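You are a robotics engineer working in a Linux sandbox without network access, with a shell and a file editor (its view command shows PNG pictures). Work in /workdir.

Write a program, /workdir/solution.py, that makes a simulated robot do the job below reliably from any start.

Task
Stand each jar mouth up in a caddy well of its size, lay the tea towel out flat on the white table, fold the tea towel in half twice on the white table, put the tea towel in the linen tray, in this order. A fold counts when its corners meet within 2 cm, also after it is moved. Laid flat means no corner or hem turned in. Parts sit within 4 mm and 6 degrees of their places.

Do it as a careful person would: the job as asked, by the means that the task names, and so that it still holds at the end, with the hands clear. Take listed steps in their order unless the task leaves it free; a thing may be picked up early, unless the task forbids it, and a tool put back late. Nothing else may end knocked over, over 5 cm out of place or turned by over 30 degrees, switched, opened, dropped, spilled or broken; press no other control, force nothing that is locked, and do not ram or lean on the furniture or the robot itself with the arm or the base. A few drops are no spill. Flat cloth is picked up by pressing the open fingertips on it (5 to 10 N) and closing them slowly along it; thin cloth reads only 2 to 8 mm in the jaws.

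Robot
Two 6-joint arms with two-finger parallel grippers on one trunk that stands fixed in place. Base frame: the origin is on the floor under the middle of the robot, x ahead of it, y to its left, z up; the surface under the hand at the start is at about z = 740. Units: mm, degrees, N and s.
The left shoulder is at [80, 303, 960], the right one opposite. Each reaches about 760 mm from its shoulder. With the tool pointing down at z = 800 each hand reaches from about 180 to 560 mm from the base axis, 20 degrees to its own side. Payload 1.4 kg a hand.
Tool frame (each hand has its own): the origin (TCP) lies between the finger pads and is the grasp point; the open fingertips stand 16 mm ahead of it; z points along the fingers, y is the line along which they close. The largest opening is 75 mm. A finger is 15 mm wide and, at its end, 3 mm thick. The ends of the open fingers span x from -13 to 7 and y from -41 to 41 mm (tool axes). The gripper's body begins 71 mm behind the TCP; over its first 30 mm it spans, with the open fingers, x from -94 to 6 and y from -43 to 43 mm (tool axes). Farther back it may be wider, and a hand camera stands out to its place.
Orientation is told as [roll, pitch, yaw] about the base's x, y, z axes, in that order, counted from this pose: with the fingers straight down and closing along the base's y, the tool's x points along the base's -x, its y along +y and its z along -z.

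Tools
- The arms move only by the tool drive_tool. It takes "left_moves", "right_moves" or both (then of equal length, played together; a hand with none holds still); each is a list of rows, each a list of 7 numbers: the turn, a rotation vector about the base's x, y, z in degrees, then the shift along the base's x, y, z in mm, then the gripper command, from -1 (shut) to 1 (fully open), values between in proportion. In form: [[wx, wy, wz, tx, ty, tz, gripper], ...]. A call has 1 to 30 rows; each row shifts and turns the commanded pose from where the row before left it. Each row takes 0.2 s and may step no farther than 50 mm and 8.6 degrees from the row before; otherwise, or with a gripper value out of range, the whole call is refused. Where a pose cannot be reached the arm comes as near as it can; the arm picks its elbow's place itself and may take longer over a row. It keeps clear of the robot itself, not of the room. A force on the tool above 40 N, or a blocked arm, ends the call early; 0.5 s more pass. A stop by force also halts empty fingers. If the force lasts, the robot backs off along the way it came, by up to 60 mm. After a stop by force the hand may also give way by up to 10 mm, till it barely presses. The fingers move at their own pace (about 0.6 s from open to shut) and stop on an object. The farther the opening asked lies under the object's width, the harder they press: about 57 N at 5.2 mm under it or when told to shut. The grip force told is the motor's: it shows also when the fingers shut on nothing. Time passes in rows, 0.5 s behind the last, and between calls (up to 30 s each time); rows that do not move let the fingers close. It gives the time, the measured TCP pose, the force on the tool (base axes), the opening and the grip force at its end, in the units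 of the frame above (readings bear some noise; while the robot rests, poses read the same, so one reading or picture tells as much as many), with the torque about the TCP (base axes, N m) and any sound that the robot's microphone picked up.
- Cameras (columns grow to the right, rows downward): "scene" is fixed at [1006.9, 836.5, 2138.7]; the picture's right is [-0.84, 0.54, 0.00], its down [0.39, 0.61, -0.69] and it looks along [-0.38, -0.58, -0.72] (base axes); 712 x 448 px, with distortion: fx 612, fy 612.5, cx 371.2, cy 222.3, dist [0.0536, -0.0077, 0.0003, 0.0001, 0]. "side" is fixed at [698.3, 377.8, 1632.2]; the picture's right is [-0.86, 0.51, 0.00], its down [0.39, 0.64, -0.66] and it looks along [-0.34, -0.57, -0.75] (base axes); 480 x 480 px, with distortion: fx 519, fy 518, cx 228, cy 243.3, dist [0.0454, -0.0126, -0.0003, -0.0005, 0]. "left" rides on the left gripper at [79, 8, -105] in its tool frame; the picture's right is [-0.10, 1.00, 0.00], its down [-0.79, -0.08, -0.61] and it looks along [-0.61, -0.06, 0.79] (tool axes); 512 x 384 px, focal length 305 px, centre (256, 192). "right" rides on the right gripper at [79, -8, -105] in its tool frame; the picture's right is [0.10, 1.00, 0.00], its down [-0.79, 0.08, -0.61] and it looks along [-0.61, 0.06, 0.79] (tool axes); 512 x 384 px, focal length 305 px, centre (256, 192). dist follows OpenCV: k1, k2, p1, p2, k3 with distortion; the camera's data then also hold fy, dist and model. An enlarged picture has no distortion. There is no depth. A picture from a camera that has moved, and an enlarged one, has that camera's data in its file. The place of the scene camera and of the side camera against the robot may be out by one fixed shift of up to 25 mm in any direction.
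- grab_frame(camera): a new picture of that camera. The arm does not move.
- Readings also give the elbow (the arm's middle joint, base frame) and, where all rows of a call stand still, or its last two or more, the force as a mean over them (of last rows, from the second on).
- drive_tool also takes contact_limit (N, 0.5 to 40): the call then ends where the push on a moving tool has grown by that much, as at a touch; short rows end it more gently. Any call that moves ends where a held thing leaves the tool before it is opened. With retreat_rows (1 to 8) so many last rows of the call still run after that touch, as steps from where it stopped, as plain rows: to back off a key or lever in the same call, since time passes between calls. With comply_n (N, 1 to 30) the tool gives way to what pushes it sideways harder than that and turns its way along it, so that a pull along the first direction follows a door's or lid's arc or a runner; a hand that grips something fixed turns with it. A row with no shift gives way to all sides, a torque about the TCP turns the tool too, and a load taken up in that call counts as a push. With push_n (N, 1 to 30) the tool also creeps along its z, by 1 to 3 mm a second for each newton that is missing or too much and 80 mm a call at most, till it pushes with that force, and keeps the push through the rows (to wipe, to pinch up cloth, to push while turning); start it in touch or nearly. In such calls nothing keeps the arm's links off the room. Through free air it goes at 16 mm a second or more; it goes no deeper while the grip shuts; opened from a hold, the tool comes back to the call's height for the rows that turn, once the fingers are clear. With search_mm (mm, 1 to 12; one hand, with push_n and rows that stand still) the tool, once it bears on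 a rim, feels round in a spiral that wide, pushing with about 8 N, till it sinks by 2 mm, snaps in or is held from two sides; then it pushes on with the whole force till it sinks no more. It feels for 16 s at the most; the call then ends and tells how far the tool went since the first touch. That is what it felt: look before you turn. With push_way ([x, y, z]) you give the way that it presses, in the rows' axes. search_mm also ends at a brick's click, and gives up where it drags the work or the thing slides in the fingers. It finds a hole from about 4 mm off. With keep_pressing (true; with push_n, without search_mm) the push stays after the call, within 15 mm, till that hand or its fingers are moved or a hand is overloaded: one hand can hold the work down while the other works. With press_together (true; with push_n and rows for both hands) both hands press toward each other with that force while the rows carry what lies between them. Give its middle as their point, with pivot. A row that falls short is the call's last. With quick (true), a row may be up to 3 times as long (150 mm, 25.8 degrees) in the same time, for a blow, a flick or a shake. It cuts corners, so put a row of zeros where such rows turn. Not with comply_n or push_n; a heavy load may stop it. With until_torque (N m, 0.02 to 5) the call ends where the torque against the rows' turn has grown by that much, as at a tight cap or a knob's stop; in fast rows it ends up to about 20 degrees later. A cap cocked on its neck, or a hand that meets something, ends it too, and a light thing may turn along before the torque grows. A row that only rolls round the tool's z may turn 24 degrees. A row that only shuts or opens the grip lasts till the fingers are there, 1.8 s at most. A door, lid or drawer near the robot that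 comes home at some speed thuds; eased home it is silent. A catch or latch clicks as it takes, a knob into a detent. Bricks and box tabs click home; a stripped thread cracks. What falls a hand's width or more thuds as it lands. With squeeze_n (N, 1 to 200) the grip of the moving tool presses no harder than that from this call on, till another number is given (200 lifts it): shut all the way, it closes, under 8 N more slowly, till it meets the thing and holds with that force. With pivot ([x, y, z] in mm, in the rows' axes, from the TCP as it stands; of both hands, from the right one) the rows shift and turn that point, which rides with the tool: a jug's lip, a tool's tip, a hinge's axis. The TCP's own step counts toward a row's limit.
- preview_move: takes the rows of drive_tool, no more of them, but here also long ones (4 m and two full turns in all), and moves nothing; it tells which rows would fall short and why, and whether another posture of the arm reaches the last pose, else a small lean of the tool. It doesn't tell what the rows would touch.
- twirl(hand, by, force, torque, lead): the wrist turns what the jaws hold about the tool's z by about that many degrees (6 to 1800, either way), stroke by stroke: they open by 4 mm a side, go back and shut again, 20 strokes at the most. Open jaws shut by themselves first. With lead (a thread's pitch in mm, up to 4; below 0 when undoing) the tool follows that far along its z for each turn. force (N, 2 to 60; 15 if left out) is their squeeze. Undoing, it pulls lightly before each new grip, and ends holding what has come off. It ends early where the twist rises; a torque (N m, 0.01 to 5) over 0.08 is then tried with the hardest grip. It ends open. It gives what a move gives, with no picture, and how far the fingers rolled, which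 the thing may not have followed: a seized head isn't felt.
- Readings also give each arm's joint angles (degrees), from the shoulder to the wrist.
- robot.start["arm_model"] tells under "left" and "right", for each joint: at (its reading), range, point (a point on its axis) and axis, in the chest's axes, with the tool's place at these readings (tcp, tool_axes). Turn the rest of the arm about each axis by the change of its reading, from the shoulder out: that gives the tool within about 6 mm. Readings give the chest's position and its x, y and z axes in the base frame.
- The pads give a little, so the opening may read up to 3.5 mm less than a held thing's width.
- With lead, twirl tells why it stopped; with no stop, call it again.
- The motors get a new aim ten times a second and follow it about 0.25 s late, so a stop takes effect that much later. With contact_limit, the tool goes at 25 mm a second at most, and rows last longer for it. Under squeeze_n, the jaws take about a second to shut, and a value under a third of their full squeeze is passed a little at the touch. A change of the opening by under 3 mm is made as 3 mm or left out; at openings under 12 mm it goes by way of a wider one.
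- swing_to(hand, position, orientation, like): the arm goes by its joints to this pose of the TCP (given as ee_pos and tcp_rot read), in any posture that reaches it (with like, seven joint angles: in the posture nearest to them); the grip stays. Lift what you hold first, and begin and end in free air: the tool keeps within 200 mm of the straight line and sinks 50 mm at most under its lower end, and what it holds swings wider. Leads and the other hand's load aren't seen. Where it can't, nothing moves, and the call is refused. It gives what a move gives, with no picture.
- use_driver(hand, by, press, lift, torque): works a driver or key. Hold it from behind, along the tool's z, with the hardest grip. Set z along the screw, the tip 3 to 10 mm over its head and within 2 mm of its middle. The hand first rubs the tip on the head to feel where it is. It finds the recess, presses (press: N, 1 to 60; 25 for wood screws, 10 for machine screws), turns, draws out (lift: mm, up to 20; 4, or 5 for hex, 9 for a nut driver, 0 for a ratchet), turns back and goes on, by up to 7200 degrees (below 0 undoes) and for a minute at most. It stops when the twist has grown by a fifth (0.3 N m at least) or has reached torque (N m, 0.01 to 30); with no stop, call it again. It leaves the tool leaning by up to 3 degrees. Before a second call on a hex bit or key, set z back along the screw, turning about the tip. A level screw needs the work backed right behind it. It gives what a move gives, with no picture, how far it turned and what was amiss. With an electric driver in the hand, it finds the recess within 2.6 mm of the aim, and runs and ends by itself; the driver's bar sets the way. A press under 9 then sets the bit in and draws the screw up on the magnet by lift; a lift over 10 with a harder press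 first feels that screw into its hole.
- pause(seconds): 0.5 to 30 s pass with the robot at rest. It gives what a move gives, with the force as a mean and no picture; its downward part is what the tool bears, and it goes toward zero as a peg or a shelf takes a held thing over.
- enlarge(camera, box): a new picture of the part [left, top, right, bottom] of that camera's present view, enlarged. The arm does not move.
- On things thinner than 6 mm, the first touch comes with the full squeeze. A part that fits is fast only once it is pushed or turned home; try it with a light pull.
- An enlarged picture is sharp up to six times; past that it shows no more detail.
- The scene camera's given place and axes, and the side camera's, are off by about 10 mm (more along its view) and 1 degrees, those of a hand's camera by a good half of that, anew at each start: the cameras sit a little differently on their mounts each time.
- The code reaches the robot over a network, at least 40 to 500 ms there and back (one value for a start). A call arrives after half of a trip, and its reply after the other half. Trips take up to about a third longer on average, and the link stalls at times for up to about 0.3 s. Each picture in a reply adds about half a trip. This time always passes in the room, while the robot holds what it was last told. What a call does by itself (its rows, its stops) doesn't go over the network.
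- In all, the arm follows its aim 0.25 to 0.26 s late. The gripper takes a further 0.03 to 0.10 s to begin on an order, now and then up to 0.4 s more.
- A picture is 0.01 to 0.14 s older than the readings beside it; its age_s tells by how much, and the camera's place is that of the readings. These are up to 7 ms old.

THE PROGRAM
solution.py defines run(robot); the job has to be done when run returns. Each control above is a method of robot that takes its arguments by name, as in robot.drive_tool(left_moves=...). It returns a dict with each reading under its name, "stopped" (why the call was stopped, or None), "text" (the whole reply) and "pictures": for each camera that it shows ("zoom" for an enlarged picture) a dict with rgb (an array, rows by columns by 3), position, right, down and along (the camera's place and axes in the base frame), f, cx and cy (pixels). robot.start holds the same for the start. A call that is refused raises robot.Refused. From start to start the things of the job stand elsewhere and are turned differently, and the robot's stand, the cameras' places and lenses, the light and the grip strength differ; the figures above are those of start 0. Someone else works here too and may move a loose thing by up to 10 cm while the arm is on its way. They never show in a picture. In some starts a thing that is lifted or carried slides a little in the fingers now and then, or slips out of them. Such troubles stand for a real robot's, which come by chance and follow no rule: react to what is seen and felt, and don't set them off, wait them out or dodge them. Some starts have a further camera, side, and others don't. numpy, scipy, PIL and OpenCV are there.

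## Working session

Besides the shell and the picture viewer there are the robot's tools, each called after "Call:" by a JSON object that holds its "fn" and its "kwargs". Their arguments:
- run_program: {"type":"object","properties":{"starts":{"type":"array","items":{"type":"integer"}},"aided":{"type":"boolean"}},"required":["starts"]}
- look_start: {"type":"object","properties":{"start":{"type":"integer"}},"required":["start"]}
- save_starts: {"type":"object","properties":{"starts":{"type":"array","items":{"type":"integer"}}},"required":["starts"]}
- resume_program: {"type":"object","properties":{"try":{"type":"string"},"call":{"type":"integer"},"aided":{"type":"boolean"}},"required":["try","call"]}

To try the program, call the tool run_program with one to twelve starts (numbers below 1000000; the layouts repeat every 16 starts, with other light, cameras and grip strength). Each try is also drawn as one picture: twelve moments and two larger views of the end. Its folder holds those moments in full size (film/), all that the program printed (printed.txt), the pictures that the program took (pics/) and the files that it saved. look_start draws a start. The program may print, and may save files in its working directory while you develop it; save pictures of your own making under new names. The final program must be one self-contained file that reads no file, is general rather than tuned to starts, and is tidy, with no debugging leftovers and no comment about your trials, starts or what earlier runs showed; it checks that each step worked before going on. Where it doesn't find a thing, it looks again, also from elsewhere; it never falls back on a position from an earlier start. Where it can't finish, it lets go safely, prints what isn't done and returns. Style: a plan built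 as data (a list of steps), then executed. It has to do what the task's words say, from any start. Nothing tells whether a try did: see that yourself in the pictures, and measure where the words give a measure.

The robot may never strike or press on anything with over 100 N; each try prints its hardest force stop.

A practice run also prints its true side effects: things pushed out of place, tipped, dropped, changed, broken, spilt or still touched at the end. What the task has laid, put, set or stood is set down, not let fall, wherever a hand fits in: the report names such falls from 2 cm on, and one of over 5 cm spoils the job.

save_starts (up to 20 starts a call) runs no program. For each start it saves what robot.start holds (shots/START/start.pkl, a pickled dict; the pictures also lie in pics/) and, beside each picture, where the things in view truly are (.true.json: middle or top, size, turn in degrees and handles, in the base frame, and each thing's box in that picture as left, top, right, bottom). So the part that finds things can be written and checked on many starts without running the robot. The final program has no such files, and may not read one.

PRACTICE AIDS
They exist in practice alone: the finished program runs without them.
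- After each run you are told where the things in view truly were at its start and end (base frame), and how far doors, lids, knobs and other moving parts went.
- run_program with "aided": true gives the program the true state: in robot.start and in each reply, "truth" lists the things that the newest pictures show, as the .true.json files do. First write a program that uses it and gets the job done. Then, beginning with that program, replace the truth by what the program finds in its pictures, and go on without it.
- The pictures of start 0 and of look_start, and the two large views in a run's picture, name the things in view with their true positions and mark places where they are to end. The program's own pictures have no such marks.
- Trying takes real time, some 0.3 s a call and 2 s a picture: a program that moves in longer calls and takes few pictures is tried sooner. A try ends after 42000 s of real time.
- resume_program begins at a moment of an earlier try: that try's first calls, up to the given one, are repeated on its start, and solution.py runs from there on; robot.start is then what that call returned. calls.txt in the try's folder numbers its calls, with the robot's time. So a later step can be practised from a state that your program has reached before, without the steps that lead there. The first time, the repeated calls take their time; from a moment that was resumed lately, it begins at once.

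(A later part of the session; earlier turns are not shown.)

```bash
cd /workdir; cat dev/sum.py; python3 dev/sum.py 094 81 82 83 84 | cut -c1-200
```

```text
import sys,re,glob
for d in sorted(glob.glob('/workdir/runs/%s*'%sys.argv[1])):
    if len(sys.argv)>2 and d.split('start')[-1] not in sys.argv[2:]: continue
    print('==',d.split('/')[-1]); line=''
    for l in open(d+'/out.txt'):
        l=l.replace('array(','').replace('.,',',').replace('.])',']').replace("'",''); l=re.sub(r'[ ,]+',' ',l).replace('[ ','[').strip()
        m=re.match(r'\[(\d+) \d+s r(\d+) c(\d+)\] (.*)',l)
        if not m: continue
        n,r,c,t=m.groups()
        if t.startswith('STEP'): print(line); line=''; print('  ',t[:60],'r'+r,end='')
        elif t.startswith('HAUL') and 'Hooking' not in t: line+=' > '+' '.join(t.split()[2:4])
        elif t.startswith('haul TROUBLE'): line+=' !!'+t[13:45]
        elif t.startswith('VETO'): line+=' VETO'
        elif t.startswith('see_towel'):
            a=re.search(r'\((t\d+) area (\S+) seen \S+ rag (\d+) sides (\[.*?\]) true (\[.*?\]) (\[.*?\]) err (\[.*?\]) (\S+)\)',t)
            if a:
                print(line); g=a.groups(); line=f'    {g[0]} a{g[1]} r{g[2]} o{g[7]}'+(f' err{g[6]} z{g[5]}' if float(g[7])>.88 else f' gaps{g[4]}' if min(map(int,g[4][1:-1].split()))<45 and int(g[2])<45 else '')
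        elif t.startswith(('END','ENOUGH')): print(line); line=''; print('  ',t[:6],'r'+r,'c'+c)
== 094_start81

   STEP find the things on the table r0
   STEP DONE find the things on the table r99
   STEP stand the jars in the caddy r99
   STEP DONE stand the jars in the caddy r368
   STEP lay the tea towel out flat r368
    t169 a0.20 r24 o0.24 > TOP_LAYER c2.4
    t194 a0.43 r117 o0.46 > CORNER c9.9
    t222 a0.72 r16 o0.78 > CORNER c4.0
    t248 a0.78 r25 o0.79 > CORNER c6.1
    t274 a0.63 r18 o0.66 > CORNER c4.0
    t301 a0.80 r23 o0.81 > CORNER c6.1
    t326 a0.64 r24 o0.67 > CORNER c4.1
    t353 a0.79 r23 o0.81 > CORNER c6.3
    t380 a0.87 r28 o0.88 > CORNER c2.3
    t404 a0.98 r34 o0.98 err[4 4 6 51] z[9 1 1 6] > CORNER c4.0
    t427 a0.97 r28 o0.97 err[11 6 5 52] z[10 2 1 2] > CORNER c2.4
    t460 a0.97 r27 o0.97 err[6 4 4 47] z[10 3 4 5] > CORNER c3.9
    t491 a0.88 r23 o0.89 err[13 10 10 45] z[11 1 6 6]
   STEP FAILED the tea towel does not come to lie flat r2945
   STEP lay the tea towel out flat r2953 > CORNER c2.3
    t518 a0.99 r35 o0.99 err[3 5 6 47] z[10 3 1 9] > CORNER c4.0
    t541 a0.94 r31 o0.94 err[29 6 6 49] z[6 1 1 5] > CORNER c2.4
    t565 a0.98 r31 o0.97 err[4 6 8 50] z[10 1 5 10] > CORNER c4.0
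    t588 a0.90 r32 o0.92 err[32 11 5 51] z[7 1 1 4] > CORNER c2.4
    t612 a0.99 r34 o0.98 err[7 6 2 50] z[11 2 1 7] > CORNER c4.0
    t635 a0.95 r31 o0.97 err[18 12 3 44] z[8 2 1 6] > CORNER c2.4
    t659 a0.98 r21 o0.99 err[2 8 7 39] z[8 3 1 1] > CORNER c4.0
    t692 a0.99 r38 o0.98 err[9 7 6 49] z[11 2 1 10] > CORNER c2.4
    t716 a1.00 r32 o0.99 err[4 5 3 48] z[10 2 1 5] > CORNER c4.0
    t739 a1.00 r24 o0.98 err[5 12 4 28] z[12 1 1 1] > CORNER c2.4
    t772 a0.98 r29 o0.99 err[5 7 2 40] z[9 2 1 2] > CORNER c3.9
    t805 a0.83 r29 o0.83
   STEP FAILED the tea towel does not come to lie flat r5041
   STEP lay the tea towel out flat r5050 > CORNER c2.3
    t831 a0.97 r28 o0.98 err[2 2 7 38] z[9 4 1 1] > CORNER c3.9
    t863 a0.97 r19 o0.97 err[1 3 13 17] z[11 3 1 6]
   ENOUGH r5414 c324

   END ma r5414 c324
== 094_start82

   STEP find the things on the table r0
   STEP DONE find the things on the table r117
   STEP stand the jars in the caddy r117
   STEP DONE stand the jars in the caddy r385
   STEP lay the tea towel out flat r385
    t180 a0.19 r28 o0.24 > TOP_LAYER c3.7
    t208 a0.59 r144 o0.62 > CORNER c8.1
    t238 a0.99 r11 o0.98 err[5 5 2 7] z[8 1 1 15]
   STEP DONE lay the tea towel out flat [[228 -144 8] [618 -148 r915
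   STEP fold the tea towel in half r915 > MIDDLE c1.0
    t276 a0.55 r12 o0.55 gaps[24 39 309 312 311 313] > NUDGE c0.3
    t301 a0.54 r11 o0.53 gaps[25 27 309 312 311 312] > NUDGE c0.3
    t321 a0.53 r11 o0.53 gaps[20 30 307 312 308 313] > NUDGE c0.3
    t342 a0.51 r11 o0.51 gaps[21 27 301 311 310 304] > NUDGE c0.3
    t364 a0.50 r15 o0.49 gaps[20 29 299 312 308 305] > NUDGE c0.3
    t387 a0.50 r12 o0.51 gaps[22 29 297 312 305 307] > NUDGE c0.3
    t411 a0.49 r12 o0.51 gaps[23 24 296 312 306 304]
   STEP FAILED the corners of the folded tea towel do not meet r1624
   STEP lay the tea towel out flat r1629 > TOP_LAYER c4.5
    t456 a0.41 r18 o0.44 gaps[23 33 283 300 292 292] > CORNER c7.1
    t481 a0.40 r65 o0.42 > TOP_LAYER c3.2
    t505 a0.60 r54 o0.62 > CORNER c7.7
    t529 a0.83 r42 o0.84 > CORNER c4.3
    t553 a1.01 r14 o0.98 err[2 4 3 15] z[1 4 6 1]
   STEP DONE lay the tea towel out flat [[681 -171 1] [300 -151 r2942
   STEP fold the tea towel in half r2942 > MIDDLE c1.0
    t593 a0.54 r11 o0.52 gaps[33 26 307 309 313 306] > NUDGE c0.3
    t616 a0.53 r10 o0.55 gaps[34 16 301 308 311 300] > NUDGE c0.3
    t636 a0.52 r9 o0.53 gaps[14 20 301 308 312 298] > NUDGE c0.3
    t659 a0.52 r15 o0.54 gaps[24 16 294 310 310 294] > NUDGE c0.3
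    t681 a0.53 r14 o0.53 gaps[17 18 299 309 312 296]
   STEP FAILED the corners of the folded tea towel do not meet r3446
   STEP lay the tea towel out flat r3451 > TOP_LAYER c4.6
    t737 a0.50 r23 o0.49 gaps[19 15 305 314 314 306] > CORNER c7.1
    t764 a0.57 r40 o0.58 gaps[33 322 289 256 289 281] > CORNER c12.0
    t788 a0.48 r44 o0.52 > CORNER c12.2
    t815 a0.39 r33 o0.43 > TOP_LAYER c3.6
    t842 a0.97 r18 o0.96 err[2 3 16 11] z[9 3 1 6] > CORNER c4.5
    t880 a0.99 r14 o0.98 err[2 2 5 12] z[13 7 1 8]
   STEP DONE lay the tea towel out flat [[307 220 13] [259 -156 r5213
   STEP fold the tea towel in half r5213 > RESTING_TOUCH c2.7
    t905 a0.96 r15 o0.95 err[6 0 4 3] z[7 8 1 7] > MIDDLE c1.0
    t945 a0.46 r17 o0.48 gaps[34 55 287 309 324 268]
   STEP FAILED the corners of the folded tea towel do not meet r5596
   STEP lay the tea towel out flat r5603
   ENOUGH r5603 c247

   END ma r5603 c247
== 094_start83

   STEP find the things on the table r0
   STEP DONE find the things on the table r107
   STEP stand the jars in the caddy r107
   STEP DONE stand the jars in the caddy r343
   STEP lay the tea towel out flat r343
    t169 a0.17 r81 o0.22 > TOP_LAYER c4.8
    t194 a0.45 r146 o0.51 > CORNER c2.4
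    t220 a0.95 r35 o0.95 err[6 3 9 31] z[4 1 1 10] > CORNER c3.9
    t243 a0.99 r14 o0.97 err[2 14 5 8] z[1 1 1 15]
   STEP DONE lay the tea towel out flat [[284 224 1] [292 -147  r977
   STEP fold the tea towel in half r977 > RESTING_TOUCH c3.8
    t269 a0.98 r13 o0.98 err[5 11 7 3] z[1 1 1 14]
   STEP FAILED the corners of the folded tea towel do not meet r1133
   STEP lay the tea towel out flat r1141 > CORNER c7.0
    t315 a0.84 r14 o0.86 > CORNER c4.4
    t341 a0.99 r11 o0.98 err[5 15 1 0] z[2 1 4 9] > CORNER c6.3
    t377 a0.98 r14 o0.97 err[6 15 9 3] z[3 1 11 7] > CORNER c7.2
    t413 a0.77 r22 o0.78 > CORNER c8.4
    t441 a0.62 r29 o0.64 > CORNER c3.9
    t465 a1.00 r14 o0.98 err[10 18 6 2] z[9 1 6 9]
   STEP DONE lay the tea towel out flat [[314 199 9] [390 -171  r2344
   STEP fold the tea towel in half r2344 > RESTING_TOUCH c4.1
    t492 a0.98 r8 o0.96 err[1 13 9 5] z[10 1 6 9] > MIDDLE c1.4
    t530 a0.50 r13 o0.51 gaps[3 18 309 306 306 309] > NUDGE c0.3
    t552 a0.50 r14 o0.52 gaps[8 18 305 306 302 309] > NUDGE c0.3
    t578 a0.49 r16 o0.51 gaps[8 18 308 308 304 312]
   STEP DONE fold the tea towel in half [[405 -156 16] [411 -15 r2853
   STEP fold the tea towel in half again r2853 > RESTING_TOUCH c4.4
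    t603 a0.49 r18 o0.49 gaps[8 19 305 305 300 309] > HOOK c18.8 !!the finger does not get under th !!the finger does not get under th
    t645 a0.36 r58 o0.39
   STEP FAILED the corners of the folded tea towel do not meet r3201
   STEP lay the tea towel out flat r3209 > CORNER c14.0
    t672 a0.43 r9 o0.46 gaps[56 42 307 302 297 305] > TOP_LAYER c4.4
    t704 a0.39 r15 o0.42 > CORNER c6.4
    t737 a0.38 r14 o0.42 gaps[34 57 301 280 275 310] > TOP_LAYER c4.3 !!something slipped from the finge
    t761 a0.39 r12 o0.41 gaps[37 74 291 265 261 302] > CORNER c4.1
    t787 a0.44 r17 o0.46 gaps[36 270 302 198 202 329] > TOP_LAYER c6.3
    t811 a0.94 r23 o0.94 err[11 16 5 8] z[14 1 9 7] > CORNER c6.8
    t853 a0.90 r27 o0.9 err[8 16 11 11] z[8 1 10 3] > CORNER c4.4
    t877 a1.01 r9 o1.0 err[3 5 6 3] z[19 1 9 9]
   STEP DONE lay the tea towel out flat [[699 169 19] [312 162  r5160
   STEP fold the tea towel in half r5160 > MIDDLE c1.3
    t915 a0.49 r17 o0.51 gaps[21 20 317 309 299 326]
   ENOUGH r5410 c292

   END ma r5410 c292
== 094_start84

   STEP find the things on the table r0
   STEP DONE find the things on the table r98
   STEP stand the jars in the caddy r98
   STEP DONE stand the jars in the caddy r487
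   STEP lay the tea towel out flat r487
    t231 a0.21 r47 o0.27 > TOP_LAYER c2.8
    t257 a0.31 r91 o0.34 > CORNER c6.4
    t283 a0.66 r37 o0.68 > CORNER c4.2
    t309 a0.95 r37 o0.94 err[7 16 5 45] z[12 1 1 1] > CORNER c7.6
    t335 a0.93 r19 o0.93 err[5 13 4 45] z[6 1 1 1] > CORNER c4.8
    t370 a0.98 r33 o0.96 err[7 17 6 53] z[6 1 4 1] > CORNER c5.3
    t394 a1.00 r33 o0.98 err[6 13 6 52] z[6 1 1 1] > CORNER c7.6
    t420 a0.69 r37 o0.69 > CORNER c4.0
    t446 a0.99 r35 o0.97 err[2 22 10 57] z[1 1 9 1] > CORNER c7.5
    t474 a0.76 r29 o0.77 > CORNER c4.1
    t500 a0.99 r31 o0.96 err[2 23 11 50] z[1 1 8 1] > CORNER c7.5
    t527 a0.69 r40 o0.72 > CORNER c4.0
    t553 a0.99 r28 o0.97 err[3 20 8 49] z[1 1 14 1]
   STEP FAILED the tea towel does not come to lie flat r3207
   STEP lay the tea towel out flat r3216 > CORNER c7.5
    t589 a0.71 r53 o0.71 > CORNER c4.0
    t615 a0.99 r28 o0.97 err[4 31 7 50] z[7 1 12 1] > CORNER c7.6
    t647 a0.69 r42 o0.71 > CORNER c4.0
    t674 a1.00 r22 o0.99 err[5 23 13 7] z[1 1 13 11] > CORNER c7.4
    t709 a0.81 r17 o0.8 > CORNER c4.0
    t736 a0.95 r20 o0.94 err[7 28 7 24] z[1 1 4 7] > CORNER c5.4
    t773 a1.01 r26 o0.98 err[5 22 3 10] z[1 1 4 8] > CORNER c7.4
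    t810 a0.76 r33 o0.77 > CORNER c4.2
    t837 a1.02 r15 o0.99 err[2 19 3 8] z[1 1 4 10]
   STEP DONE lay the tea towel out flat [[305 -160 1] [697 -149 r5115
   STEP fold the tea towel in half r5115 > MIDDLE c1.4
    t880 a0.49 r31 o0.51 gaps[22 17 313 304 324 293] > NUDGE c0.3
    t907 a0.48 r23 o0.5 gaps[11 18 310 306 317 299]
   STEP FAILED the corners of the folded tea towel do not meet r5506
   STEP lay the tea towel out flat r5511
   ENOUGH r5511 c263

   END ma r5511 c263
```

```bash
cd /workdir; python3 dev/sum.py 094 85 86 87 88 90 91 80| grep -v "find the\|stand the\|^$\|END" | sed 's/the tea towel//;s/the corners of the folded tea towel do not meet/corners/' | cut -c1-150
```

```text
== 094_start80
   STEP lay  out flat r352
    t180 a0.19 r35 o0.23 > TOP_LAYER c2.0
    t201 a0.33 r38 o0.38 > TOP_LAYER c15.0
    t234 a0.57 r148 o0.55 > TOP_LAYER c10.4
    t258 a0.49 r45 o0.52 > CORNER c12.3
    t281 a0.28 r93 o0.34 > TOP_LAYER c9.5
    t306 a0.40 r115 o0.45 > CORNER c34.3
    t328 a0.95 r38 o0.94 err[14 24 30 69] z[1 2 1 9] > CORNER c14.5
    t353 a0.70 r57 o0.72 > CORNER c16.3
    t376 a0.52 r66 o0.54 > CORNER c6.5
    t409 a0.58 r121 o0.74 > CORNER c12.7
    t432 a0.82 r51 o0.84 > TOP_LAYER c11.0
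    t452 a0.51 r147 o0.53 > CORNER c15.2
    t485 a0.50 r32 o0.67
   STEP FAILED  does not come to lie flat r3417
   STEP lay  out flat r3420 > CORNER c12.3
    t509 a0.91 r38 o0.9 err[14 104 19 26] z[1 23 1 4] > CORNER c15.8
    t534 a0.89 r26 o0.88 > CORNER c7.3
    t566 a0.60 r174 o0.78 > CORNER c9.4
    t586 a1.00 r15 o0.97 err[5 9 3 14] z[1 1 3 13] > CORNER c6.1
    t622 a0.92 r14 o0.91 err[18 11 3 16] z[5 1 1 7] > CORNER c12.6
    t655 a0.93 r15 o0.92 err[7 5 7 14] z[11 1 1 28] > CORNER c6.1
    t687 a0.99 r11 o0.98 err[2 10 12 11] z[12 1 1 12]
   STEP DONE lay  out flat [[703 -266 12] [413 -24 r4949
   STEP fold  in half r4949 > RESTING_TOUCH c4.9
    t709 a0.92 r42 o0.95 err[12 10 3 9] z[7 1 1 17]
   STEP FAILED corners r5040
   STEP lay  out flat r5050 > CORNER c16.8
    t737 a0.83 r18 o0.82 > TOP_LAYER c12.2 !!a move fell short: stopped in ro
    t769 a0.54 r177 o0.55
   ENOUGH r5583 c327
== 094_start85
   STEP lay  out flat r353
    t173 a0.18 r58 o0.24 > TOP_LAYER c4.4
    t199 a0.51 r152 o0.54 > CORNER c7.0
    t234 a0.96 r48 o0.96 err[10 8 10 47] z[1 1 5 1] > CORNER c8.2
    t256 a1.00 r10 o0.99 err[12 8 5 5] z[4 1 1 6] > CORNER c5.3
    t292 a1.01 r12 o1.0 err[2 7 5 2] z[2 1 8 10]
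   STEP DONE lay  out flat [[346 164 2] [294 -218  r1237
   STEP fold  in half r1237 > RESTING_TOUCH c3.7
    t317 a0.67 r12 o0.97 err[80 76 31 4] z[1 1 9 11]
   STEP FAILED corners r1351
   STEP lay  out flat r1359 > CORNER c8.6
    t345 a0.71 r22 o0.71 > CORNER c7.6
    t370 a0.99 r19 o0.97 err[10 12 5 4] z[1 1 1 15] > CORNER c4.4
    t403 a0.88 r23 o0.87 > CORNER c6.7
    t426 a0.85 r20 o0.84 > CORNER c6.0
    t450 a1.02 r14 o1.0 err[4 9 4 2] z[9 1 8 11]
   STEP DONE lay  out flat [[348 168 9] [292 -208  r2320
   STEP fold  in half r2320 > RESTING_TOUCH c3.9
    t475 a0.97 r17 o0.96 err[1 5 8 1] z[6 1 9 10]
   STEP FAILED corners r2452
   STEP lay  out flat r2457 > CORNER c5.1
    t519 a0.98 r13 o0.97 err[2 6 6 2] z[1 1 7 9]
   STEP DONE lay  out flat [[672 153 1] [300 142 1 r2648
   STEP fold  in half r2648 > MIDDLE c2.4
    t559 a0.49 r11 o0.51 gaps[22 22 315 310 332 293] > NUDGE c0.7
    t581 a0.49 r11 o0.51 gaps[27 22 314 309 331 291] > NUDGE c0.3
    t602 a0.49 r13 o0.51 gaps[34 22 315 309 332 291] > NUDGE c0.3
    t627 a0.48 r9 o0.51 gaps[23 19 309 311 323 296] > NUDGE c0.4
    t650 a0.48 r12 o0.5 gaps[16 11 311 312 318 305]
   STEP FAILED corners r3197
   STEP lay  out flat r3203 > TOP_LAYER c5.6
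    t693 a0.42 r13 o0.45 gaps[99 18 268 305 276 292] > CORNER c7.5
    t718 a0.96 r15 o0.94 err[9 6 13 9] z[1 8 9 5] > CORNER c4.9
    t743 a0.99 r10 o0.98 err[6 5 4 3] z[1 8 6 6]
   STEP DONE lay  out flat [[676 160 1] [295 159 8 r3877
   STEP fold  in half r3877 > MIDDLE c2.2
    t782 a0.48 r12 o0.51 gaps[18 17 312 308 321 299] > NUDGE c0.3
    t805 a0.47 r10 o0.51 gaps[18 11 312 305 318 299]
   STEP DONE fold  in half [[396 131 1] [399 118 1 r4178
   STEP fold  in half again r4178 > RESTING_TOUCH c3.9
    t826 a0.45 r9 o0.48 gaps[18 12 311 303 315 299] > HOOK c19.2 !!the finger does not get under th !!the finger does not get under th
    t865 a0.44 r22 o0.47 gaps[31 16 285 252 282 256]
   STEP FAILED corners r4583
   STEP lay  out flat r4590 > TOP_LAYER c13.9
    t891 a0.51 r53 o0.54 > CORNER c21.4
    t916 a0.95 r24 o0.95 err[8 3 13 8] z[2 5 12 13] > CORNER c14.3
    t940 a0.99 r14 o0.97 err[13 2 10 1] z[5 1 12 3]
   STEP DONE lay  out flat [[670 153 5] [282 148 1 r5248
   STEP fold  in half r5248 > MIDDLE c2.5
    t978 a0.48 r7 o0.5 gaps[20 16 315 312 310 318]
   ENOUGH r5492 c321
== 094_start86
   STEP lay  out flat r387
    t174 a0.20 r50 o0.24 > TOP_LAYER c2.4
    t199 a0.43 r120 o0.49 > CORNER c7.1
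    t224 a0.99 r16 o0.99 err[4 4 4 7] z[10 4 1 1]
   STEP DONE lay  out flat [[223 -123 10] [611 -14 r846
   STEP fold  in half r846 > MIDDLE c1.1
    t262 a0.51 r18 o0.51 gaps[15 14 314 314 325 303] > NUDGE c0.3
    t287 a0.49 r12 o0.5 gaps[14 9 312 312 309 316]
   STEP DONE fold  in half [[365 -142 6] [377 -146 r1196
   STEP fold  in half again r1196 > RESTING_TOUCH c3.5
    t307 a0.48 r9 o0.48 gaps[16 8 309 312 307 315] > HOOK c19.4
    t380 a0.30 r47 o0.36
   STEP FAILED corners r1972
   STEP lay  out flat r1980 > CORNER c5.1
    t409 a0.29 r102 o0.34 > TOP_LAYER c3.3
    t438 a0.62 r23 o0.64 > TOP_LAYER c7.7
    t465 a0.50 r61 o0.53 > CORNER c13.1
    t490 a0.32 r19 o0.36 gaps[119 220 18 245 219 102] > TOP_LAYER c15.7
    t530 a0.39 r24 o0.43 gaps[170 216 30 197 235 178] > CORNER c13.9
    t560 a0.36 r33 o0.39 gaps[138 189 41 237 209 111] > CORNER c13.2
    t585 a0.32 r71 o0.35 > TOP_LAYER c3.2
    t609 a0.71 r38 o0.74 > CORNER c8.3
    t634 a0.56 r31 o0.58 > CORNER c4.4
    t660 a0.75 r10 o0.74 > CORNER c8.5
    t687 a0.69 r19 o0.69 > CORNER c4.3
    t714 a0.80 r14 o0.8
   STEP FAILED  does not come to lie flat r5501
   STEP lay  out flat r5511
   ENOUGH r5511 c188
== 094_start87
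   STEP lay  out flat r432
    t175 a0.17 r32 o0.23 > CORNER c4.8
    t204 a0.68 r134 o0.71 > CORNER c8.5
    t232 a0.88 r22 o0.9 err[2 18 45 25] z[5 19 24 1] > CORNER c4.3
    t259 a0.92 r17 o0.93 err[5 25 27 9] z[4 6 7 1] > CORNER c4.0
    t284 a1.01 r13 o0.98 err[5 17 12 15] z[1 1 11 1] > CORNER c2.0
    t320 a1.03 r10 o1.0 err[3 13 11 5] z[1 1 8 1]
   STEP DONE lay  out flat [[276 170 1] [356 -210  r1689
   STEP fold  in half r1689 > RESTING_TOUCH c3.2
    t346 a1.00 r9 o0.98 err[4 5 9 4] z[1 1 9 1] > MIDDLE c1.0
    t388 a0.53 r11 o0.53 gaps[27 17 316 311 324 305] > NUDGE c0.3
    t410 a0.53 r11 o0.51 gaps[21 17 310 310 316 305] > NUDGE c0.3
    t434 a0.51 r16 o0.52 gaps[20 18 310 310 316 304] > NUDGE c0.3
    t461 a0.52 r11 o0.52 gaps[21 17 311 309 317 304]
   STEP FAILED corners r2431
   STEP lay  out flat r2437 > TOP_LAYER c4.6
    t506 a0.40 r39 o0.43 > CORNER c7.2
    t533 a0.33 r123 o0.38 > TOP_LAYER c2.8
    t571 a0.45 r142 o0.48 > CORNER c7.9
    t605 a0.85 r44 o0.88 > CORNER c4.5
    t648 a0.96 r19 o0.95 err[7 18 2 10] z[1 20 1 1] > CORNER c8.2
    t671 a0.92 r22 o0.93 err[5 14 12 11] z[3 24 8 1] > CORNER c4.3
    t695 a1.00 r13 o0.99 err[8 5 1 5] z[4 12 5 1] > CORNER c5.2
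    t731 a1.01 r23 o0.99 err[7 4 2 14] z[1 8 2 3] > CORNER c8.6
    t763 a0.92 r19 o0.92 err[5 17 13 13] z[1 14 7 4] > CORNER c4.4
    t789 a1.01 r27 o0.99 err[4 3 1 18] z[4 11 2 10] > CORNER c8.7
    t821 a0.86 r21 o0.86
   ENOUGH r5522 c238
== 094_start88
   STEP lay  out flat r352
    t172 a0.19 r25 o0.25 > TOP_LAYER c3.1
    t196 a0.28 r88 o0.34 > TOP_LAYER c3.7
    t220 a0.68 r22 o0.7 > CORNER c8.2
    t246 a0.82 r48 o0.83 > CORNER c4.3
    t274 a1.00 r15 o0.99 err[13 30 5 3] z[1 9 10 1] > CORNER c8.5
    t309 a0.91 r35 o0.92 err[15 47 15 10] z[1 10 22 1] > CORNER c4.3
    t332 a1.01 r20 o0.99 err[10 31 11 8] z[1 9 18 2] > CORNER c8.4
    t366 a0.91 r19 o0.91 err[18 32 13 6] z[1 16 17 2] > CORNER c4.3
    t397 a0.98 r22 o0.97 err[17 35 12 13] z[1 9 17 1] > CORNER c8.5
    t429 a1.01 r14 o1.0 err[5 9 9 5] z[1 9 12 1]
   STEP DONE lay  out flat [[633 -156 1] [244 -153 r2379
   STEP fold  in half r2379 > MIDDLE c1.1
    t467 a0.49 r20 o0.5 gaps[11 11 311 307 315 303]
   STEP DONE fold  in half [[385 -141 7] [377 -133 r2643
   STEP fold  in half again r2643 > RESTING_TOUCH c3.6
    t488 a0.48 r7 o0.49 gaps[15 10 305 296 308 293] > HOOK c19.9
    t555 a0.24 r17 o0.29 gaps[30 4 66 43 70 39] > NUDGE c0.3
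    t574 a0.25 r21 o0.29 gaps[16 4 65 53 68 50] > NUDGE c0.3
    t593 a0.24 r17 o0.29 gaps[17 5 65 53 69 49] > NUDGE c0.3
    t612 a0.25 r19 o0.29 gaps[17 5 65 54 69 49]
   STEP DONE fold  in half again [[401 111 4] [417 r3593
   STEP put  in the linen tray r3593 > WIDE_TOUCH c1.9
    t638 a0.24 r22 o0.29 gaps[18 3 66 51 69 48] > SCOOP c3.7
    t665 a0.21 r44 o0.29 gaps[19 3 57 39 56 40]
   STEP FAILED the folds have come apart r3862
   STEP lay  out flat r3872 > TOP_LAYER c3.0
    t692 a0.15 r30 o0.22 gaps[106 36 131 27 128 30] > TOP_LAYER c4.1
    t719 a0.17 r17 o0.23 gaps[65 99 106 78 102 43] > TOP_LAYER c6.1
    t744 a0.33 r42 o0.38 > TOP_LAYER c2.6
    t772 a0.62 r195 o0.64 > CORNER c7.3
    t795 a1.00 r14 o0.99 err[6 5 9 15] z[5 4 3 1] > CORNER c4.3
    t831 a0.99 r12 o0.97 err[4 2 6 11] z[1 3 9 1]
   STEP DONE lay  out flat [[303 167 1] [694 157 3 r5363
   STEP fold  in half r5363 > MIDDLE c1.0
    t869 a0.50 r33 o0.51 gaps[64 23 313 281 336 259]
   ENOUGH r5612 c269
== 094_start90
   STEP lay  out flat r457
    t218 a0.18 r15 o0.22 > TOP_LAYER c3.2
    t245 a0.46 r21 o0.51 > CORNER c7.2
    t272 a0.64 r24 o0.66 > CORNER c10.5
    t296 a0.53 r23 o0.57 > TOP_LAYER c4.5
    t321 a0.64 r33 o0.68 > CORNER c7.9 !!something slipped from the finge
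    t345 a0.64 r30 o0.67 > CORNER c9.0
    t371 a0.47 r34 o0.53 > CORNER c6.7
    t399 a0.60 r41 o0.63 > CORNER c5.7
    t423 a0.60 r38 o0.63 > CORNER c6.1
    t448 a0.64 r35 o0.67 > CORNER c7.1
    t473 a0.94 r17 o0.94 err[1 6 5 29] z[1 17 6 1] > CORNER c4.6
    t512 a1.00 r16 o0.99 err[1 3 6 6] z[1 10 1 7]
   STEP DONE lay  out flat [[276 -148 1] [666 -154 r3138
   STEP fold  in half r3138 > MIDDLE c1.1
    t548 a0.49 r28 o0.51 gaps[38 23 304 282 315 270] > NUDGE c0.3
    t573 a0.49 r23 o0.52 gaps[38 14 306 282 315 272]
   STEP FAILED corners r3434
   STEP lay  out flat r3439 > TOP_LAYER c4.6 !!something slipped from the finge
    t606 a0.47 r37 o0.5 gaps[40 16 307 280 320 268] > CORNER c4.4
    t631 a0.45 r17 o0.49 gaps[54 10 311 284 320 275] > TOP_LAYER c7.0
    t653 a0.98 r29 o0.97 err[5 41 12 4] z[1 23 1 5] > CORNER c4.6
    t686 a0.94 r26 o0.95 err[13 29 34 3] z[4 22 3 6] > CORNER c8.6
    t711 a0.93 r31 o0.93 err[14 28 4 8] z[7 21 1 1] > CORNER c4.5
    t736 a0.94 r25 o0.96 err[14 40 35 10] z[1 23 1 1] > CORNER c8.7
    t759 a0.70 r24 o0.72 > CORNER c4.7
    t784 a0.95 r22 o0.97 err[3 34 3 14] z[1 25 5 1] > CORNER c8.2
    t817 a0.71 r30 o0.75 > CORNER c11.0
    t841 a0.60 r33 o0.66
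   ENOUGH r5610 c263
== 094_start91
   STEP lay  out flat r358
    t197 a0.20 r58 o0.25 > TOP_LAYER c7.7
    t226 a0.43 r132 o0.47 > CORNER c10.0
    t258 a0.73 r25 o0.75 > CORNER c8.6
    t286 a0.66 r47 o0.69 > CORNER c27.3
    t313 a0.74 r13 o0.78 > CORNER c8.3
    t339 a0.84 r20 o0.86 > CORNER c9.5
    t363 a0.75 r39 o0.8 > CORNER c10.3
    t388 a0.87 r56 o0.91 err[4 17 68 81] z[15 3 6 1] > CORNER c9.2
    t416 a0.68 r55 o0.73 > CORNER c10.1
    t445 a0.57 r56 o0.62 > CORNER c10.2
    t475 a0.70 r49 o0.73 > CORNER c11.6
    t502 a0.56 r29 o0.6 > TOP_LAYER c6.7
    t524 a0.60 r24 o0.65
   STEP FAILED  does not come to lie flat r3117
   STEP lay  out flat r3125 > TOP_LAYER c8.7
    t550 a0.58 r28 o0.62 > CORNER c9.1
    t574 a0.78 r24 o0.81 > CORNER c7.7
    t600 a0.85 r20 o0.87 > CORNER c11.7
    t625 a0.88 r46 o0.9 err[22 12 5 40] z[11 13 1 1] > CORNER c8.7
    t650 a0.72 r36 o0.75 > CORNER c11.8
    t675 a0.96 r25 o0.99 err[5 18 6 24] z[10 6 1 24] > CORNER c8.0 !!the fingers do not catch the tow
    t733 a0.94 r27 o0.96 err[11 20 5 36] z[5 15 1 22] > CORNER c8.6
    t771 a0.84 r36 o0.87 > CORNER c9.3
    t795 a0.66 r41 o0.71 > CORNER c26.7
    t824 a0.71 r32 o0.76 > CORNER c8.9
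    t849 a0.55 r35 o0.59
   ENOUGH r5624 c294
```

```bash
cd /workdir; cat > dev/t96.py <<'EOF'
# fold 1: top corner minus bottom corner in towel axes (out = away from crease, in = toward the other end), with ledges
import re,glob,sys,numpy as np
def corners(l):
    m=re.findall(r'\[\[-?\d+, -?\d+, -?\d+\](?:, \[-?\d+, -?\d+, -?\d+\]){3}\]',l)
    return np.array(eval(m[0]),float) if m else None
for run in sys.argv[1:]:
  for d in sorted(glob.glob(f'/workdir/runs/{run}_*')):
    last=None; on=False
    for l in open(d+'/out.txt'):
        c=corners(l); t=l.split('] ',1)[-1]; n=l[1:].split()[0]
        if 'HAUL Haul MIDDLE' in l:
            P=np.array([[float(x) for x in re.findall(r'-?\d+',s)] for s in re.split(r' [lr] ',l.split('turn')[1])[1:]]); on=True
            line=P[1,:2]-P[0,:2]; line/=np.linalg.norm(line); m=P[:,:2].mean(0); w=np.array([line[1],-line[0]]); top=(last[:,:2]-m)@w<0
            pairs=[(a,b) if top[a] else (b,a) for a,b in ((0,1),(3,2))]; D=np.linalg.norm(last[:,None,:2]-last[:,:2],axis=2)
            print(d.split('_')[-1],n,'sides',[int(D[i,(i+1)%4]) for i in range(4)],'diag',int(D[0,2]),int(D[1,3]),'z',last[:,2].astype(int).tolist(),'top',[p[0] for p in pairs],'grip off',[int(((last[a,:2]+last[b,:2])/2-P[np.linalg.norm(P[:,:2]-(last[a,:2]+last[b,:2])/2,axis=1).argmin(),:2])@w) for a,b in pairs],t.split('MIDDLE')[1].strip()[:22])
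            lay=P[1,2:]-P[0,2:]; lay/=np.linalg.norm(lay); out=np.array([-lay[1],lay[0]]); first=True
        elif on and t.startswith('pinch') and c is not None: print('      pinch moved',[[int(v) for v in ((c-last)[k,:2]@w,(c-last)[k,:2]@line)] for p in pairs for k in p],t.split('[[')[1].split(']]')[0],re.findall(r"\('\w', ([\d.]+)",t)); c=None
        elif on and t.startswith('done'):
            e=(c[pairs[1][0],:2]+c[pairs[1][1],:2]-c[pairs[0][0],:2]-c[pairs[0][1],:2]); e/=np.linalg.norm(e); o=np.array([-e[1],e[0]]); o*=np.sign(o@out); out=o
            print('      ',' | '.join('out %3d in %3d z %2d/%2d'%((c[a]-c[b])[:2]@o,s*(c[a]-c[b])[:2]@e,c[a,2],c[b,2]) for (a,b),s in zip(pairs,(1,-1))),end='')
        elif on and t.startswith('see_towel'): print('  sides',re.search(r'array\((\[.*?\])',t)[1].replace('.','') if 'array' in t else t,end=' ')
        elif on and t.startswith('ledges'): print(' L',' '.join(t.split()[1:4]),'c'+'/'.join(re.findall(r'c(\d)\[',t)),end='')
        elif on and t.startswith('HAUL'):
            print(); on='Nudge' in t or 'Slide' in t
        elif on and t.startswith('STEP FAILED'): print(' FAILED'); on=False
        if c is not None and t.startswith('done'): last=c
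    print()
EOF
python3 dev/t96.py 094 | grep -v '^$' | cut -c1-190
```

```text
start82 248 sides [390, 308, 387, 303] diag 495 493 z [8, 1, 1, 15] top [0, 3] grip off [3, 9] c1.0 gap51 turn-1 r [ 
      pinch moved [[22, -7], [-14, 0], [20, -2], [-14, 2]] -3, 0, 9], [-2, -4, 8 ['2.9', '2.6']
       out -22 in   3 z  8/ 1 | out -35 in   0 z 15/ 1  sides [312, 209, 318, 210]  L 29@16 -0@12 n2 c2/3 L 25@12 3@12 n3 c1/0
       out -24 in   2 z  8/ 1 | out -22 in   0 z 15/ 1  sides [314, 211, 312, 203]  L 19@12 -0@12 n1 c2/3 L 29@16 2@12 n1 c1/0
       out -16 in   4 z 11/ 1 | out -25 in   0 z 15/ 1  sides [301, 206, 315, 208]  L 21@12 -0@12 n2 c2/3 L 20@12 3@12 n1 c1/0
       out -18 in   1 z 11/ 1 | out -19 in   8 z 18/ 1  sides [307, 205, 314, 191]  L 9@12 -0@12 n1 c2/3 L 19@16 0@12 n2 c1/0
       out -13 in   4 z 16/ 1 | out -21 in   8 z 18/ 1  sides [304, 199, 311, 198]  L 11@12 -0@12 n1 c2/3 L 12@12 -0@12 n1 c1/0
       out -11 in   8 z 18/ 1 | out -23 in   6 z 18/ 1  sides [307, 196, 305, 197]  L 10@12 -0@12 n1 c2/3 L 9@12 -0@12 n2 c1/0
       out -13 in   6 z 18/ 1 | out -14 in   9 z 18/ 1  sides [306, 195, 318, 190]  L 5@12 -0@12 n1 c2/3 L 47@16 -0@12 n1 c1/0 FAILED
start82 565 sides [381, 311, 380, 308] diag 495 486 z [1, 4, 6, 1] top [1, 2] grip off [8, 2] c1.0 gap56 turn3 r [ 4
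      pinch moved [[23, 0], [-9, 0], [24, 3], [-12, 3]] -1, 0, 9], [-2, 2, 5 ['2.9', '2.6']
       out -33 in   2 z  7/ 7 | out -26 in  -4 z 11/14  sides [297, 212, 320, 212]  L 24@24 3@12 n8 c2/3 L 23@12 2@12 n1 c0/1
       out -34 in   2 z  6/ 8 | out -12 in  -8 z  8/14  sides [296, 213, 320, 202]  L 14@20 3@12 n12 c2/3 L 25@12 2@12 n1 c1/0
       out -14 in   2 z  7/ 7 | out -16 in  -9 z  9/14  sides [302, 197, 322, 208]  L 18@28 -0@12 n12 c2/3 L 17@20 2@12 n1 c0/1
       out -23 in   0 z  6/ 7 | out   0 in -15 z  8/ 8  sides [309, 203, 321, 196]  L 11@28 -0@12 n17 c2/3 L 25@12 1@12 n1 c1/0
       out -17 in   2 z  5/ 7 | out -10 in -12 z  7/14  sides [304, 205, 309, 211]  L 24@28 0@12 n14 c2/3 L 52@12 1@12 n1 c1/0 FAILED
start82 919 sides [383, 306, 382, 299] diag 498 477 z [7, 8, 1, 7] top [1, 2] grip off [10, 10] c1.0 gap46 turn-5 r [4
      pinch moved [[18, 1], [-15, -1], [29, -5], [-23, -14]] -4, -1, 7], [-3, 4, 7 ['3.1', '2.9']
       out  28 in  16 z 13/ 5 | out -38 in -38 z  2/ 1  sides [178, 315, 178, 310]  L 23@40 -0@12 n30 c3/2 L 30@12 10@12 n1 c0/1 FAILED
start83 502 sides [376, 305, 383, 305] diag 479 495 z [10, 1, 6, 9] top [0, 3] grip off [2, 9] c1.4 gap49 turn4 r [ 5
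      pinch moved [[34, -17], [-23, 4], [22, -12], [-28, 9]] -2, -2, 6], [1, 0, 9 ['2.7', '2.7']
       out  -1 in   0 z 13/11 | out -12 in  -3 z 14/ 1  sides [312, 197, 310, 192]  L 10@16 -0@12 n3 c2/3 L 14@20 6@12 n14 c1/0
       out   4 in   4 z 17/13 | out -12 in  -3 z 14/ 1  sides [308, 196, 313, 198]  L 10@20 -0@12 n2 c2/3 L 43@24 4@12 n13 c1/0
       out   5 in   3 z 16/13 | out -12 in  -4 z 14/ 1  sides [305, 193, 314, 195]  L 11@24 1@12 n7 c2/3 L 8@24 10@20 n18 c1/0
       out   5 in   3 z 17/14 | out -13 in  -5 z 13/ 1  sides [184, 309, 201, 309] 
start83 887 sides [387, 309, 388, 309] diag 494 496 z [19, 1, 9, 9] top [1, 2] grip off [12, 9] c1.3 gap61 turn-2 r [ 
      pinch moved [[21, 0], [-17, 7], [19, 0], [-20, 0]] 1, 1, 6], [-7, 1, 5 ['2.7', '2.7']
       out -18 in  -9 z  1/ 1 | out   5 in  17 z 12/ 4  sides [200, 304, 182, 322]  L -0@12 15@16 n1 c3/2 L 16@24 -0@12 n10 c0/1
start84 847 sides [392, 293, 381, 310] diag 501 478 z [1, 1, 4, 10] top [0, 3] grip off [7, 12] c1.4 gap60 turn2 r [ 4
      pinch moved [[34, -10], [-24, -10], [13, -8], [-25, 4]] -1, 5, 7], [6, -5, 13 ['2.8', '8.4']
       out  -7 in -20 z 13/17 | out  -6 in  10 z 13/ 1  sides [315, 199, 308, 186]  L 4@12 10@12 n1 c2/3 L 9@20 1@12 n9 c0/1
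       out  -2 in -11 z 15/16 | out -10 in   7 z 13/ 1  sides [314, 192, 303, 186]  L 5@12 4@12 n1 c2/3 L 6@28 0@12 n2 c0/1 FAILED
start85 529 sides [372, 310, 385, 306] diag 491 485 z [1, 1, 7, 9] top [1, 2] grip off [9, 10] c2.4 gap24 turn-1 r [ 
      pinch moved [[25, -8], [-14, 2], [28, -8], [-22, -5]] -5, -2, 6], [1, -4, 7 ['2.8', '2.1']
       out   0 in  21 z  3/ 6 | out -13 in -16 z  7/ 1  sides [192, 306, 190, 315]  L 8@36 -0@12 n10 c3/2 L 35@12 15@12 n1 c1/0
       out  12 in  23 z  1/ 8 | out -13 in -16 z  7/ 1  sides [311, 191, 311, 189]  L 34@16 13@12 n11 c1/0 L 8@36 -0@12 n1 c3/2
       out  23 in  23 z  1/10 | out -12 in -17 z  7/ 1  sides [312, 193, 310, 188]  L -0@12 23@32 n20 c1/0 L 8@36 -0@12 n11 c3/2
       out  17 in  12 z  1/ 5 | out  -9 in -14 z  9/ 1  sides [307, 198, 307, 179]  L -0@12 12@32 n14 c1/0 L 5@32 -0@12 n3 c3/2
       out  14 in   5 z  1/ 4 | out  -3 in  -7 z  9/ 1  sides [306, 195, 308, 179]  L -0@12 50@28 n3 c1/0 L 1@12 1@12 n1 c3/2 FAILED
start85 753 sides [381, 308, 381, 304] diag 493 483 z [1, 8, 6, 6] top [1, 2] grip off [11, 10] c2.2 gap25 turn1 r [ 4
      pinch moved [[23, -8], [-20, 0], [49, -8], [-25, -5]] 0, -2, 7], [0, -1, 9 ['2.6', '3.3']
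       out  -3 in  12 z 13/ 1 | out -12 in  -8 z  9/ 2  sides [185, 309, 188, 309]  L 12@24 -0@12 n9 c3/2 L 6@12 10@20 n1 c0/1
       out  -3 in  12 z 13/ 1 | out  -6 in  -6 z  7/ 1  sides [188, 303, 188, 307]  L 4@16 -0@12 n5 c3/2 L 6@12 6@12 n1 c0/1
       out   4 in  11 z 13/ 1 | out   9 in  -4 z  7/ 1  sides [307, 186, 299, 173] 
start85 950 sides [388, 309, 387, 300] diag 497 488 z [5, 1, 12, 3] top [1, 2] grip off [15, 12] c2.5 gap23 turn-1 r [ 
      pinch moved [[23, 0], [-28, 8], [23, -1], [-30, -6]] -2, 0, 4], [-2, -1, 12 ['2.8', '3.1']
       out -20 in  -2 z  3/ 1 | out  -7 in   6 z 13/ 1  sides [188, 309, 184, 313]  L 8@16 -0@12 n1 c3/2 L 20@12 0@12 n2 c0/1
start86 234 sides [388, 311, 394, 303] diag 499 495 z [10, 4, 1, 1] top [0, 3] grip off [5, 5] c1.1 gap47 turn2 r [ 4
      pinch moved [[33, -13], [-19, 0], [16, -4], [-22, 1]] 3, 0, 7], [4, -1, 9 ['2.8', '2.8']
       out  -7 in -11 z  7/ 1 | out   9 in  10 z  2/ 2  sides [325, 191, 303, 206]  L 1@12 12@16 n9 c2/3 L 7@28 1@12 n1 c1/0
       out  12 in   3 z  6/ 1 | out   8 in  -3 z  3/ 1  sides [189, 306, 201, 303]  L -0@12 3@20 n2 c1/0 L -0@12 2@12 n1 c2/3
       out -14 in   5 z  6/ 1 | out  -8 in  -2 z  3/ 1  sides [315, 190, 308, 178] 
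start87 356 sides [389, 311, 382, 314] diag 492 501 z [1, 1, 9, 1] top [0, 3] grip off [7, 7] c1.0 gap52 turn3 r [46
      pinch moved [[25, -4], [-15, 14], [15, -1], [-32, 17]] 1, 4, 10], [-3, 1, 11 ['2.7', '2.7']
       out -22 in -12 z  5/11 | out -14 in   7 z  3/ 1  sides [317, 214, 313, 194]  L 13@12 5@12 n2 c2/3 L 30@24 2@12 n7 c0/1
       out -19 in  -5 z 11/ 7 | out -15 in   5 z  3/ 1  sides [311, 210, 318, 197]  L 14@12 6@12 n1 c2/3 L 22@20 1@12 n3 c1/0
       out -18 in  -5 z 14/10 | out -16 in   5 z  3/ 1  sides [204, 311, 199, 308]  L 20@24 2@12 n4 c1/0 L 14@12 4@12 n1 c2/3
       out -19 in  -6 z 10/10 | out -15 in   4 z  3/ 1  sides [203, 311, 194, 317]  L 22@28 3@12 n1 c1/0 L 14@12 6@12 n1 c2/3 FAILED
start88 439 sides [389, 305, 385, 308] diag 495 491 z [1, 9, 12, 1] top [1, 2] grip off [13, 14] c1.1 gap107 turn-0 r [
      pinch moved [[15, 0], [-17, 5], [20, 2], [-35, 8]] 5, -1, 7], [-6, -5, 9 ['2.6', '2.4']
       out   8 in   7 z 11/ 7 | out   3 in  -3 z 13/ 3  sides [197, 318, 183, 310]  L -0@12 2@16 n6 c0/1 L -0@12 -0@12 n3 c3/2
       out   8 in  12 z 11/ 7 | out  -1 in  -2 z 14/ 4  sides [194, 316, 180, 304] 
start88 841 sides [391, 308, 371, 314] diag 499 484 z [1, 3, 9, 1] top [0, 3] grip off [6, 12] c1.0 gap103 turn0 r [ 
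      pinch moved [[21, 5], [-16, 3], [13, 5], [-12, -4]] -1, 2, 6], [-3, 4, 3 ['2.9', '3.1']
       out  33 in -54 z 14/ 2 | out   4 in  22 z  1/ 1  sides [323, 196, 326, 181]  L -0@12 0@12 n1 c1/0 L -0@12 20@16 n2 c3/2
start90 522 sides [390, 309, 388, 308] diag 502 490 z [1, 10, 1, 7] top [0, 3] grip off [8, 12] c1.1 gap58 turn1 r [ 4
      pinch moved [[31, -4], [-24, 2], [24, 0], [-32, 8]] 3, 2, 9], [-4, 1, 2 ['2.6', '2.6']
       out  15 in -34 z  3/ 1 | out -17 in  10 z 11/ 2  sides [316, 194, 308, 190]  L 13@12 9@12 n2 c2/3 L -0@12 -0@12 n3 c1/0
       out  16 in -33 z  3/ 1 | out  -7 in   9 z  9/ 2  sides [306, 196, 313, 189]  L 6@12 9@12 n1 c2/3 L -0@12 -0@12 n2 c1/0 FAILED
```

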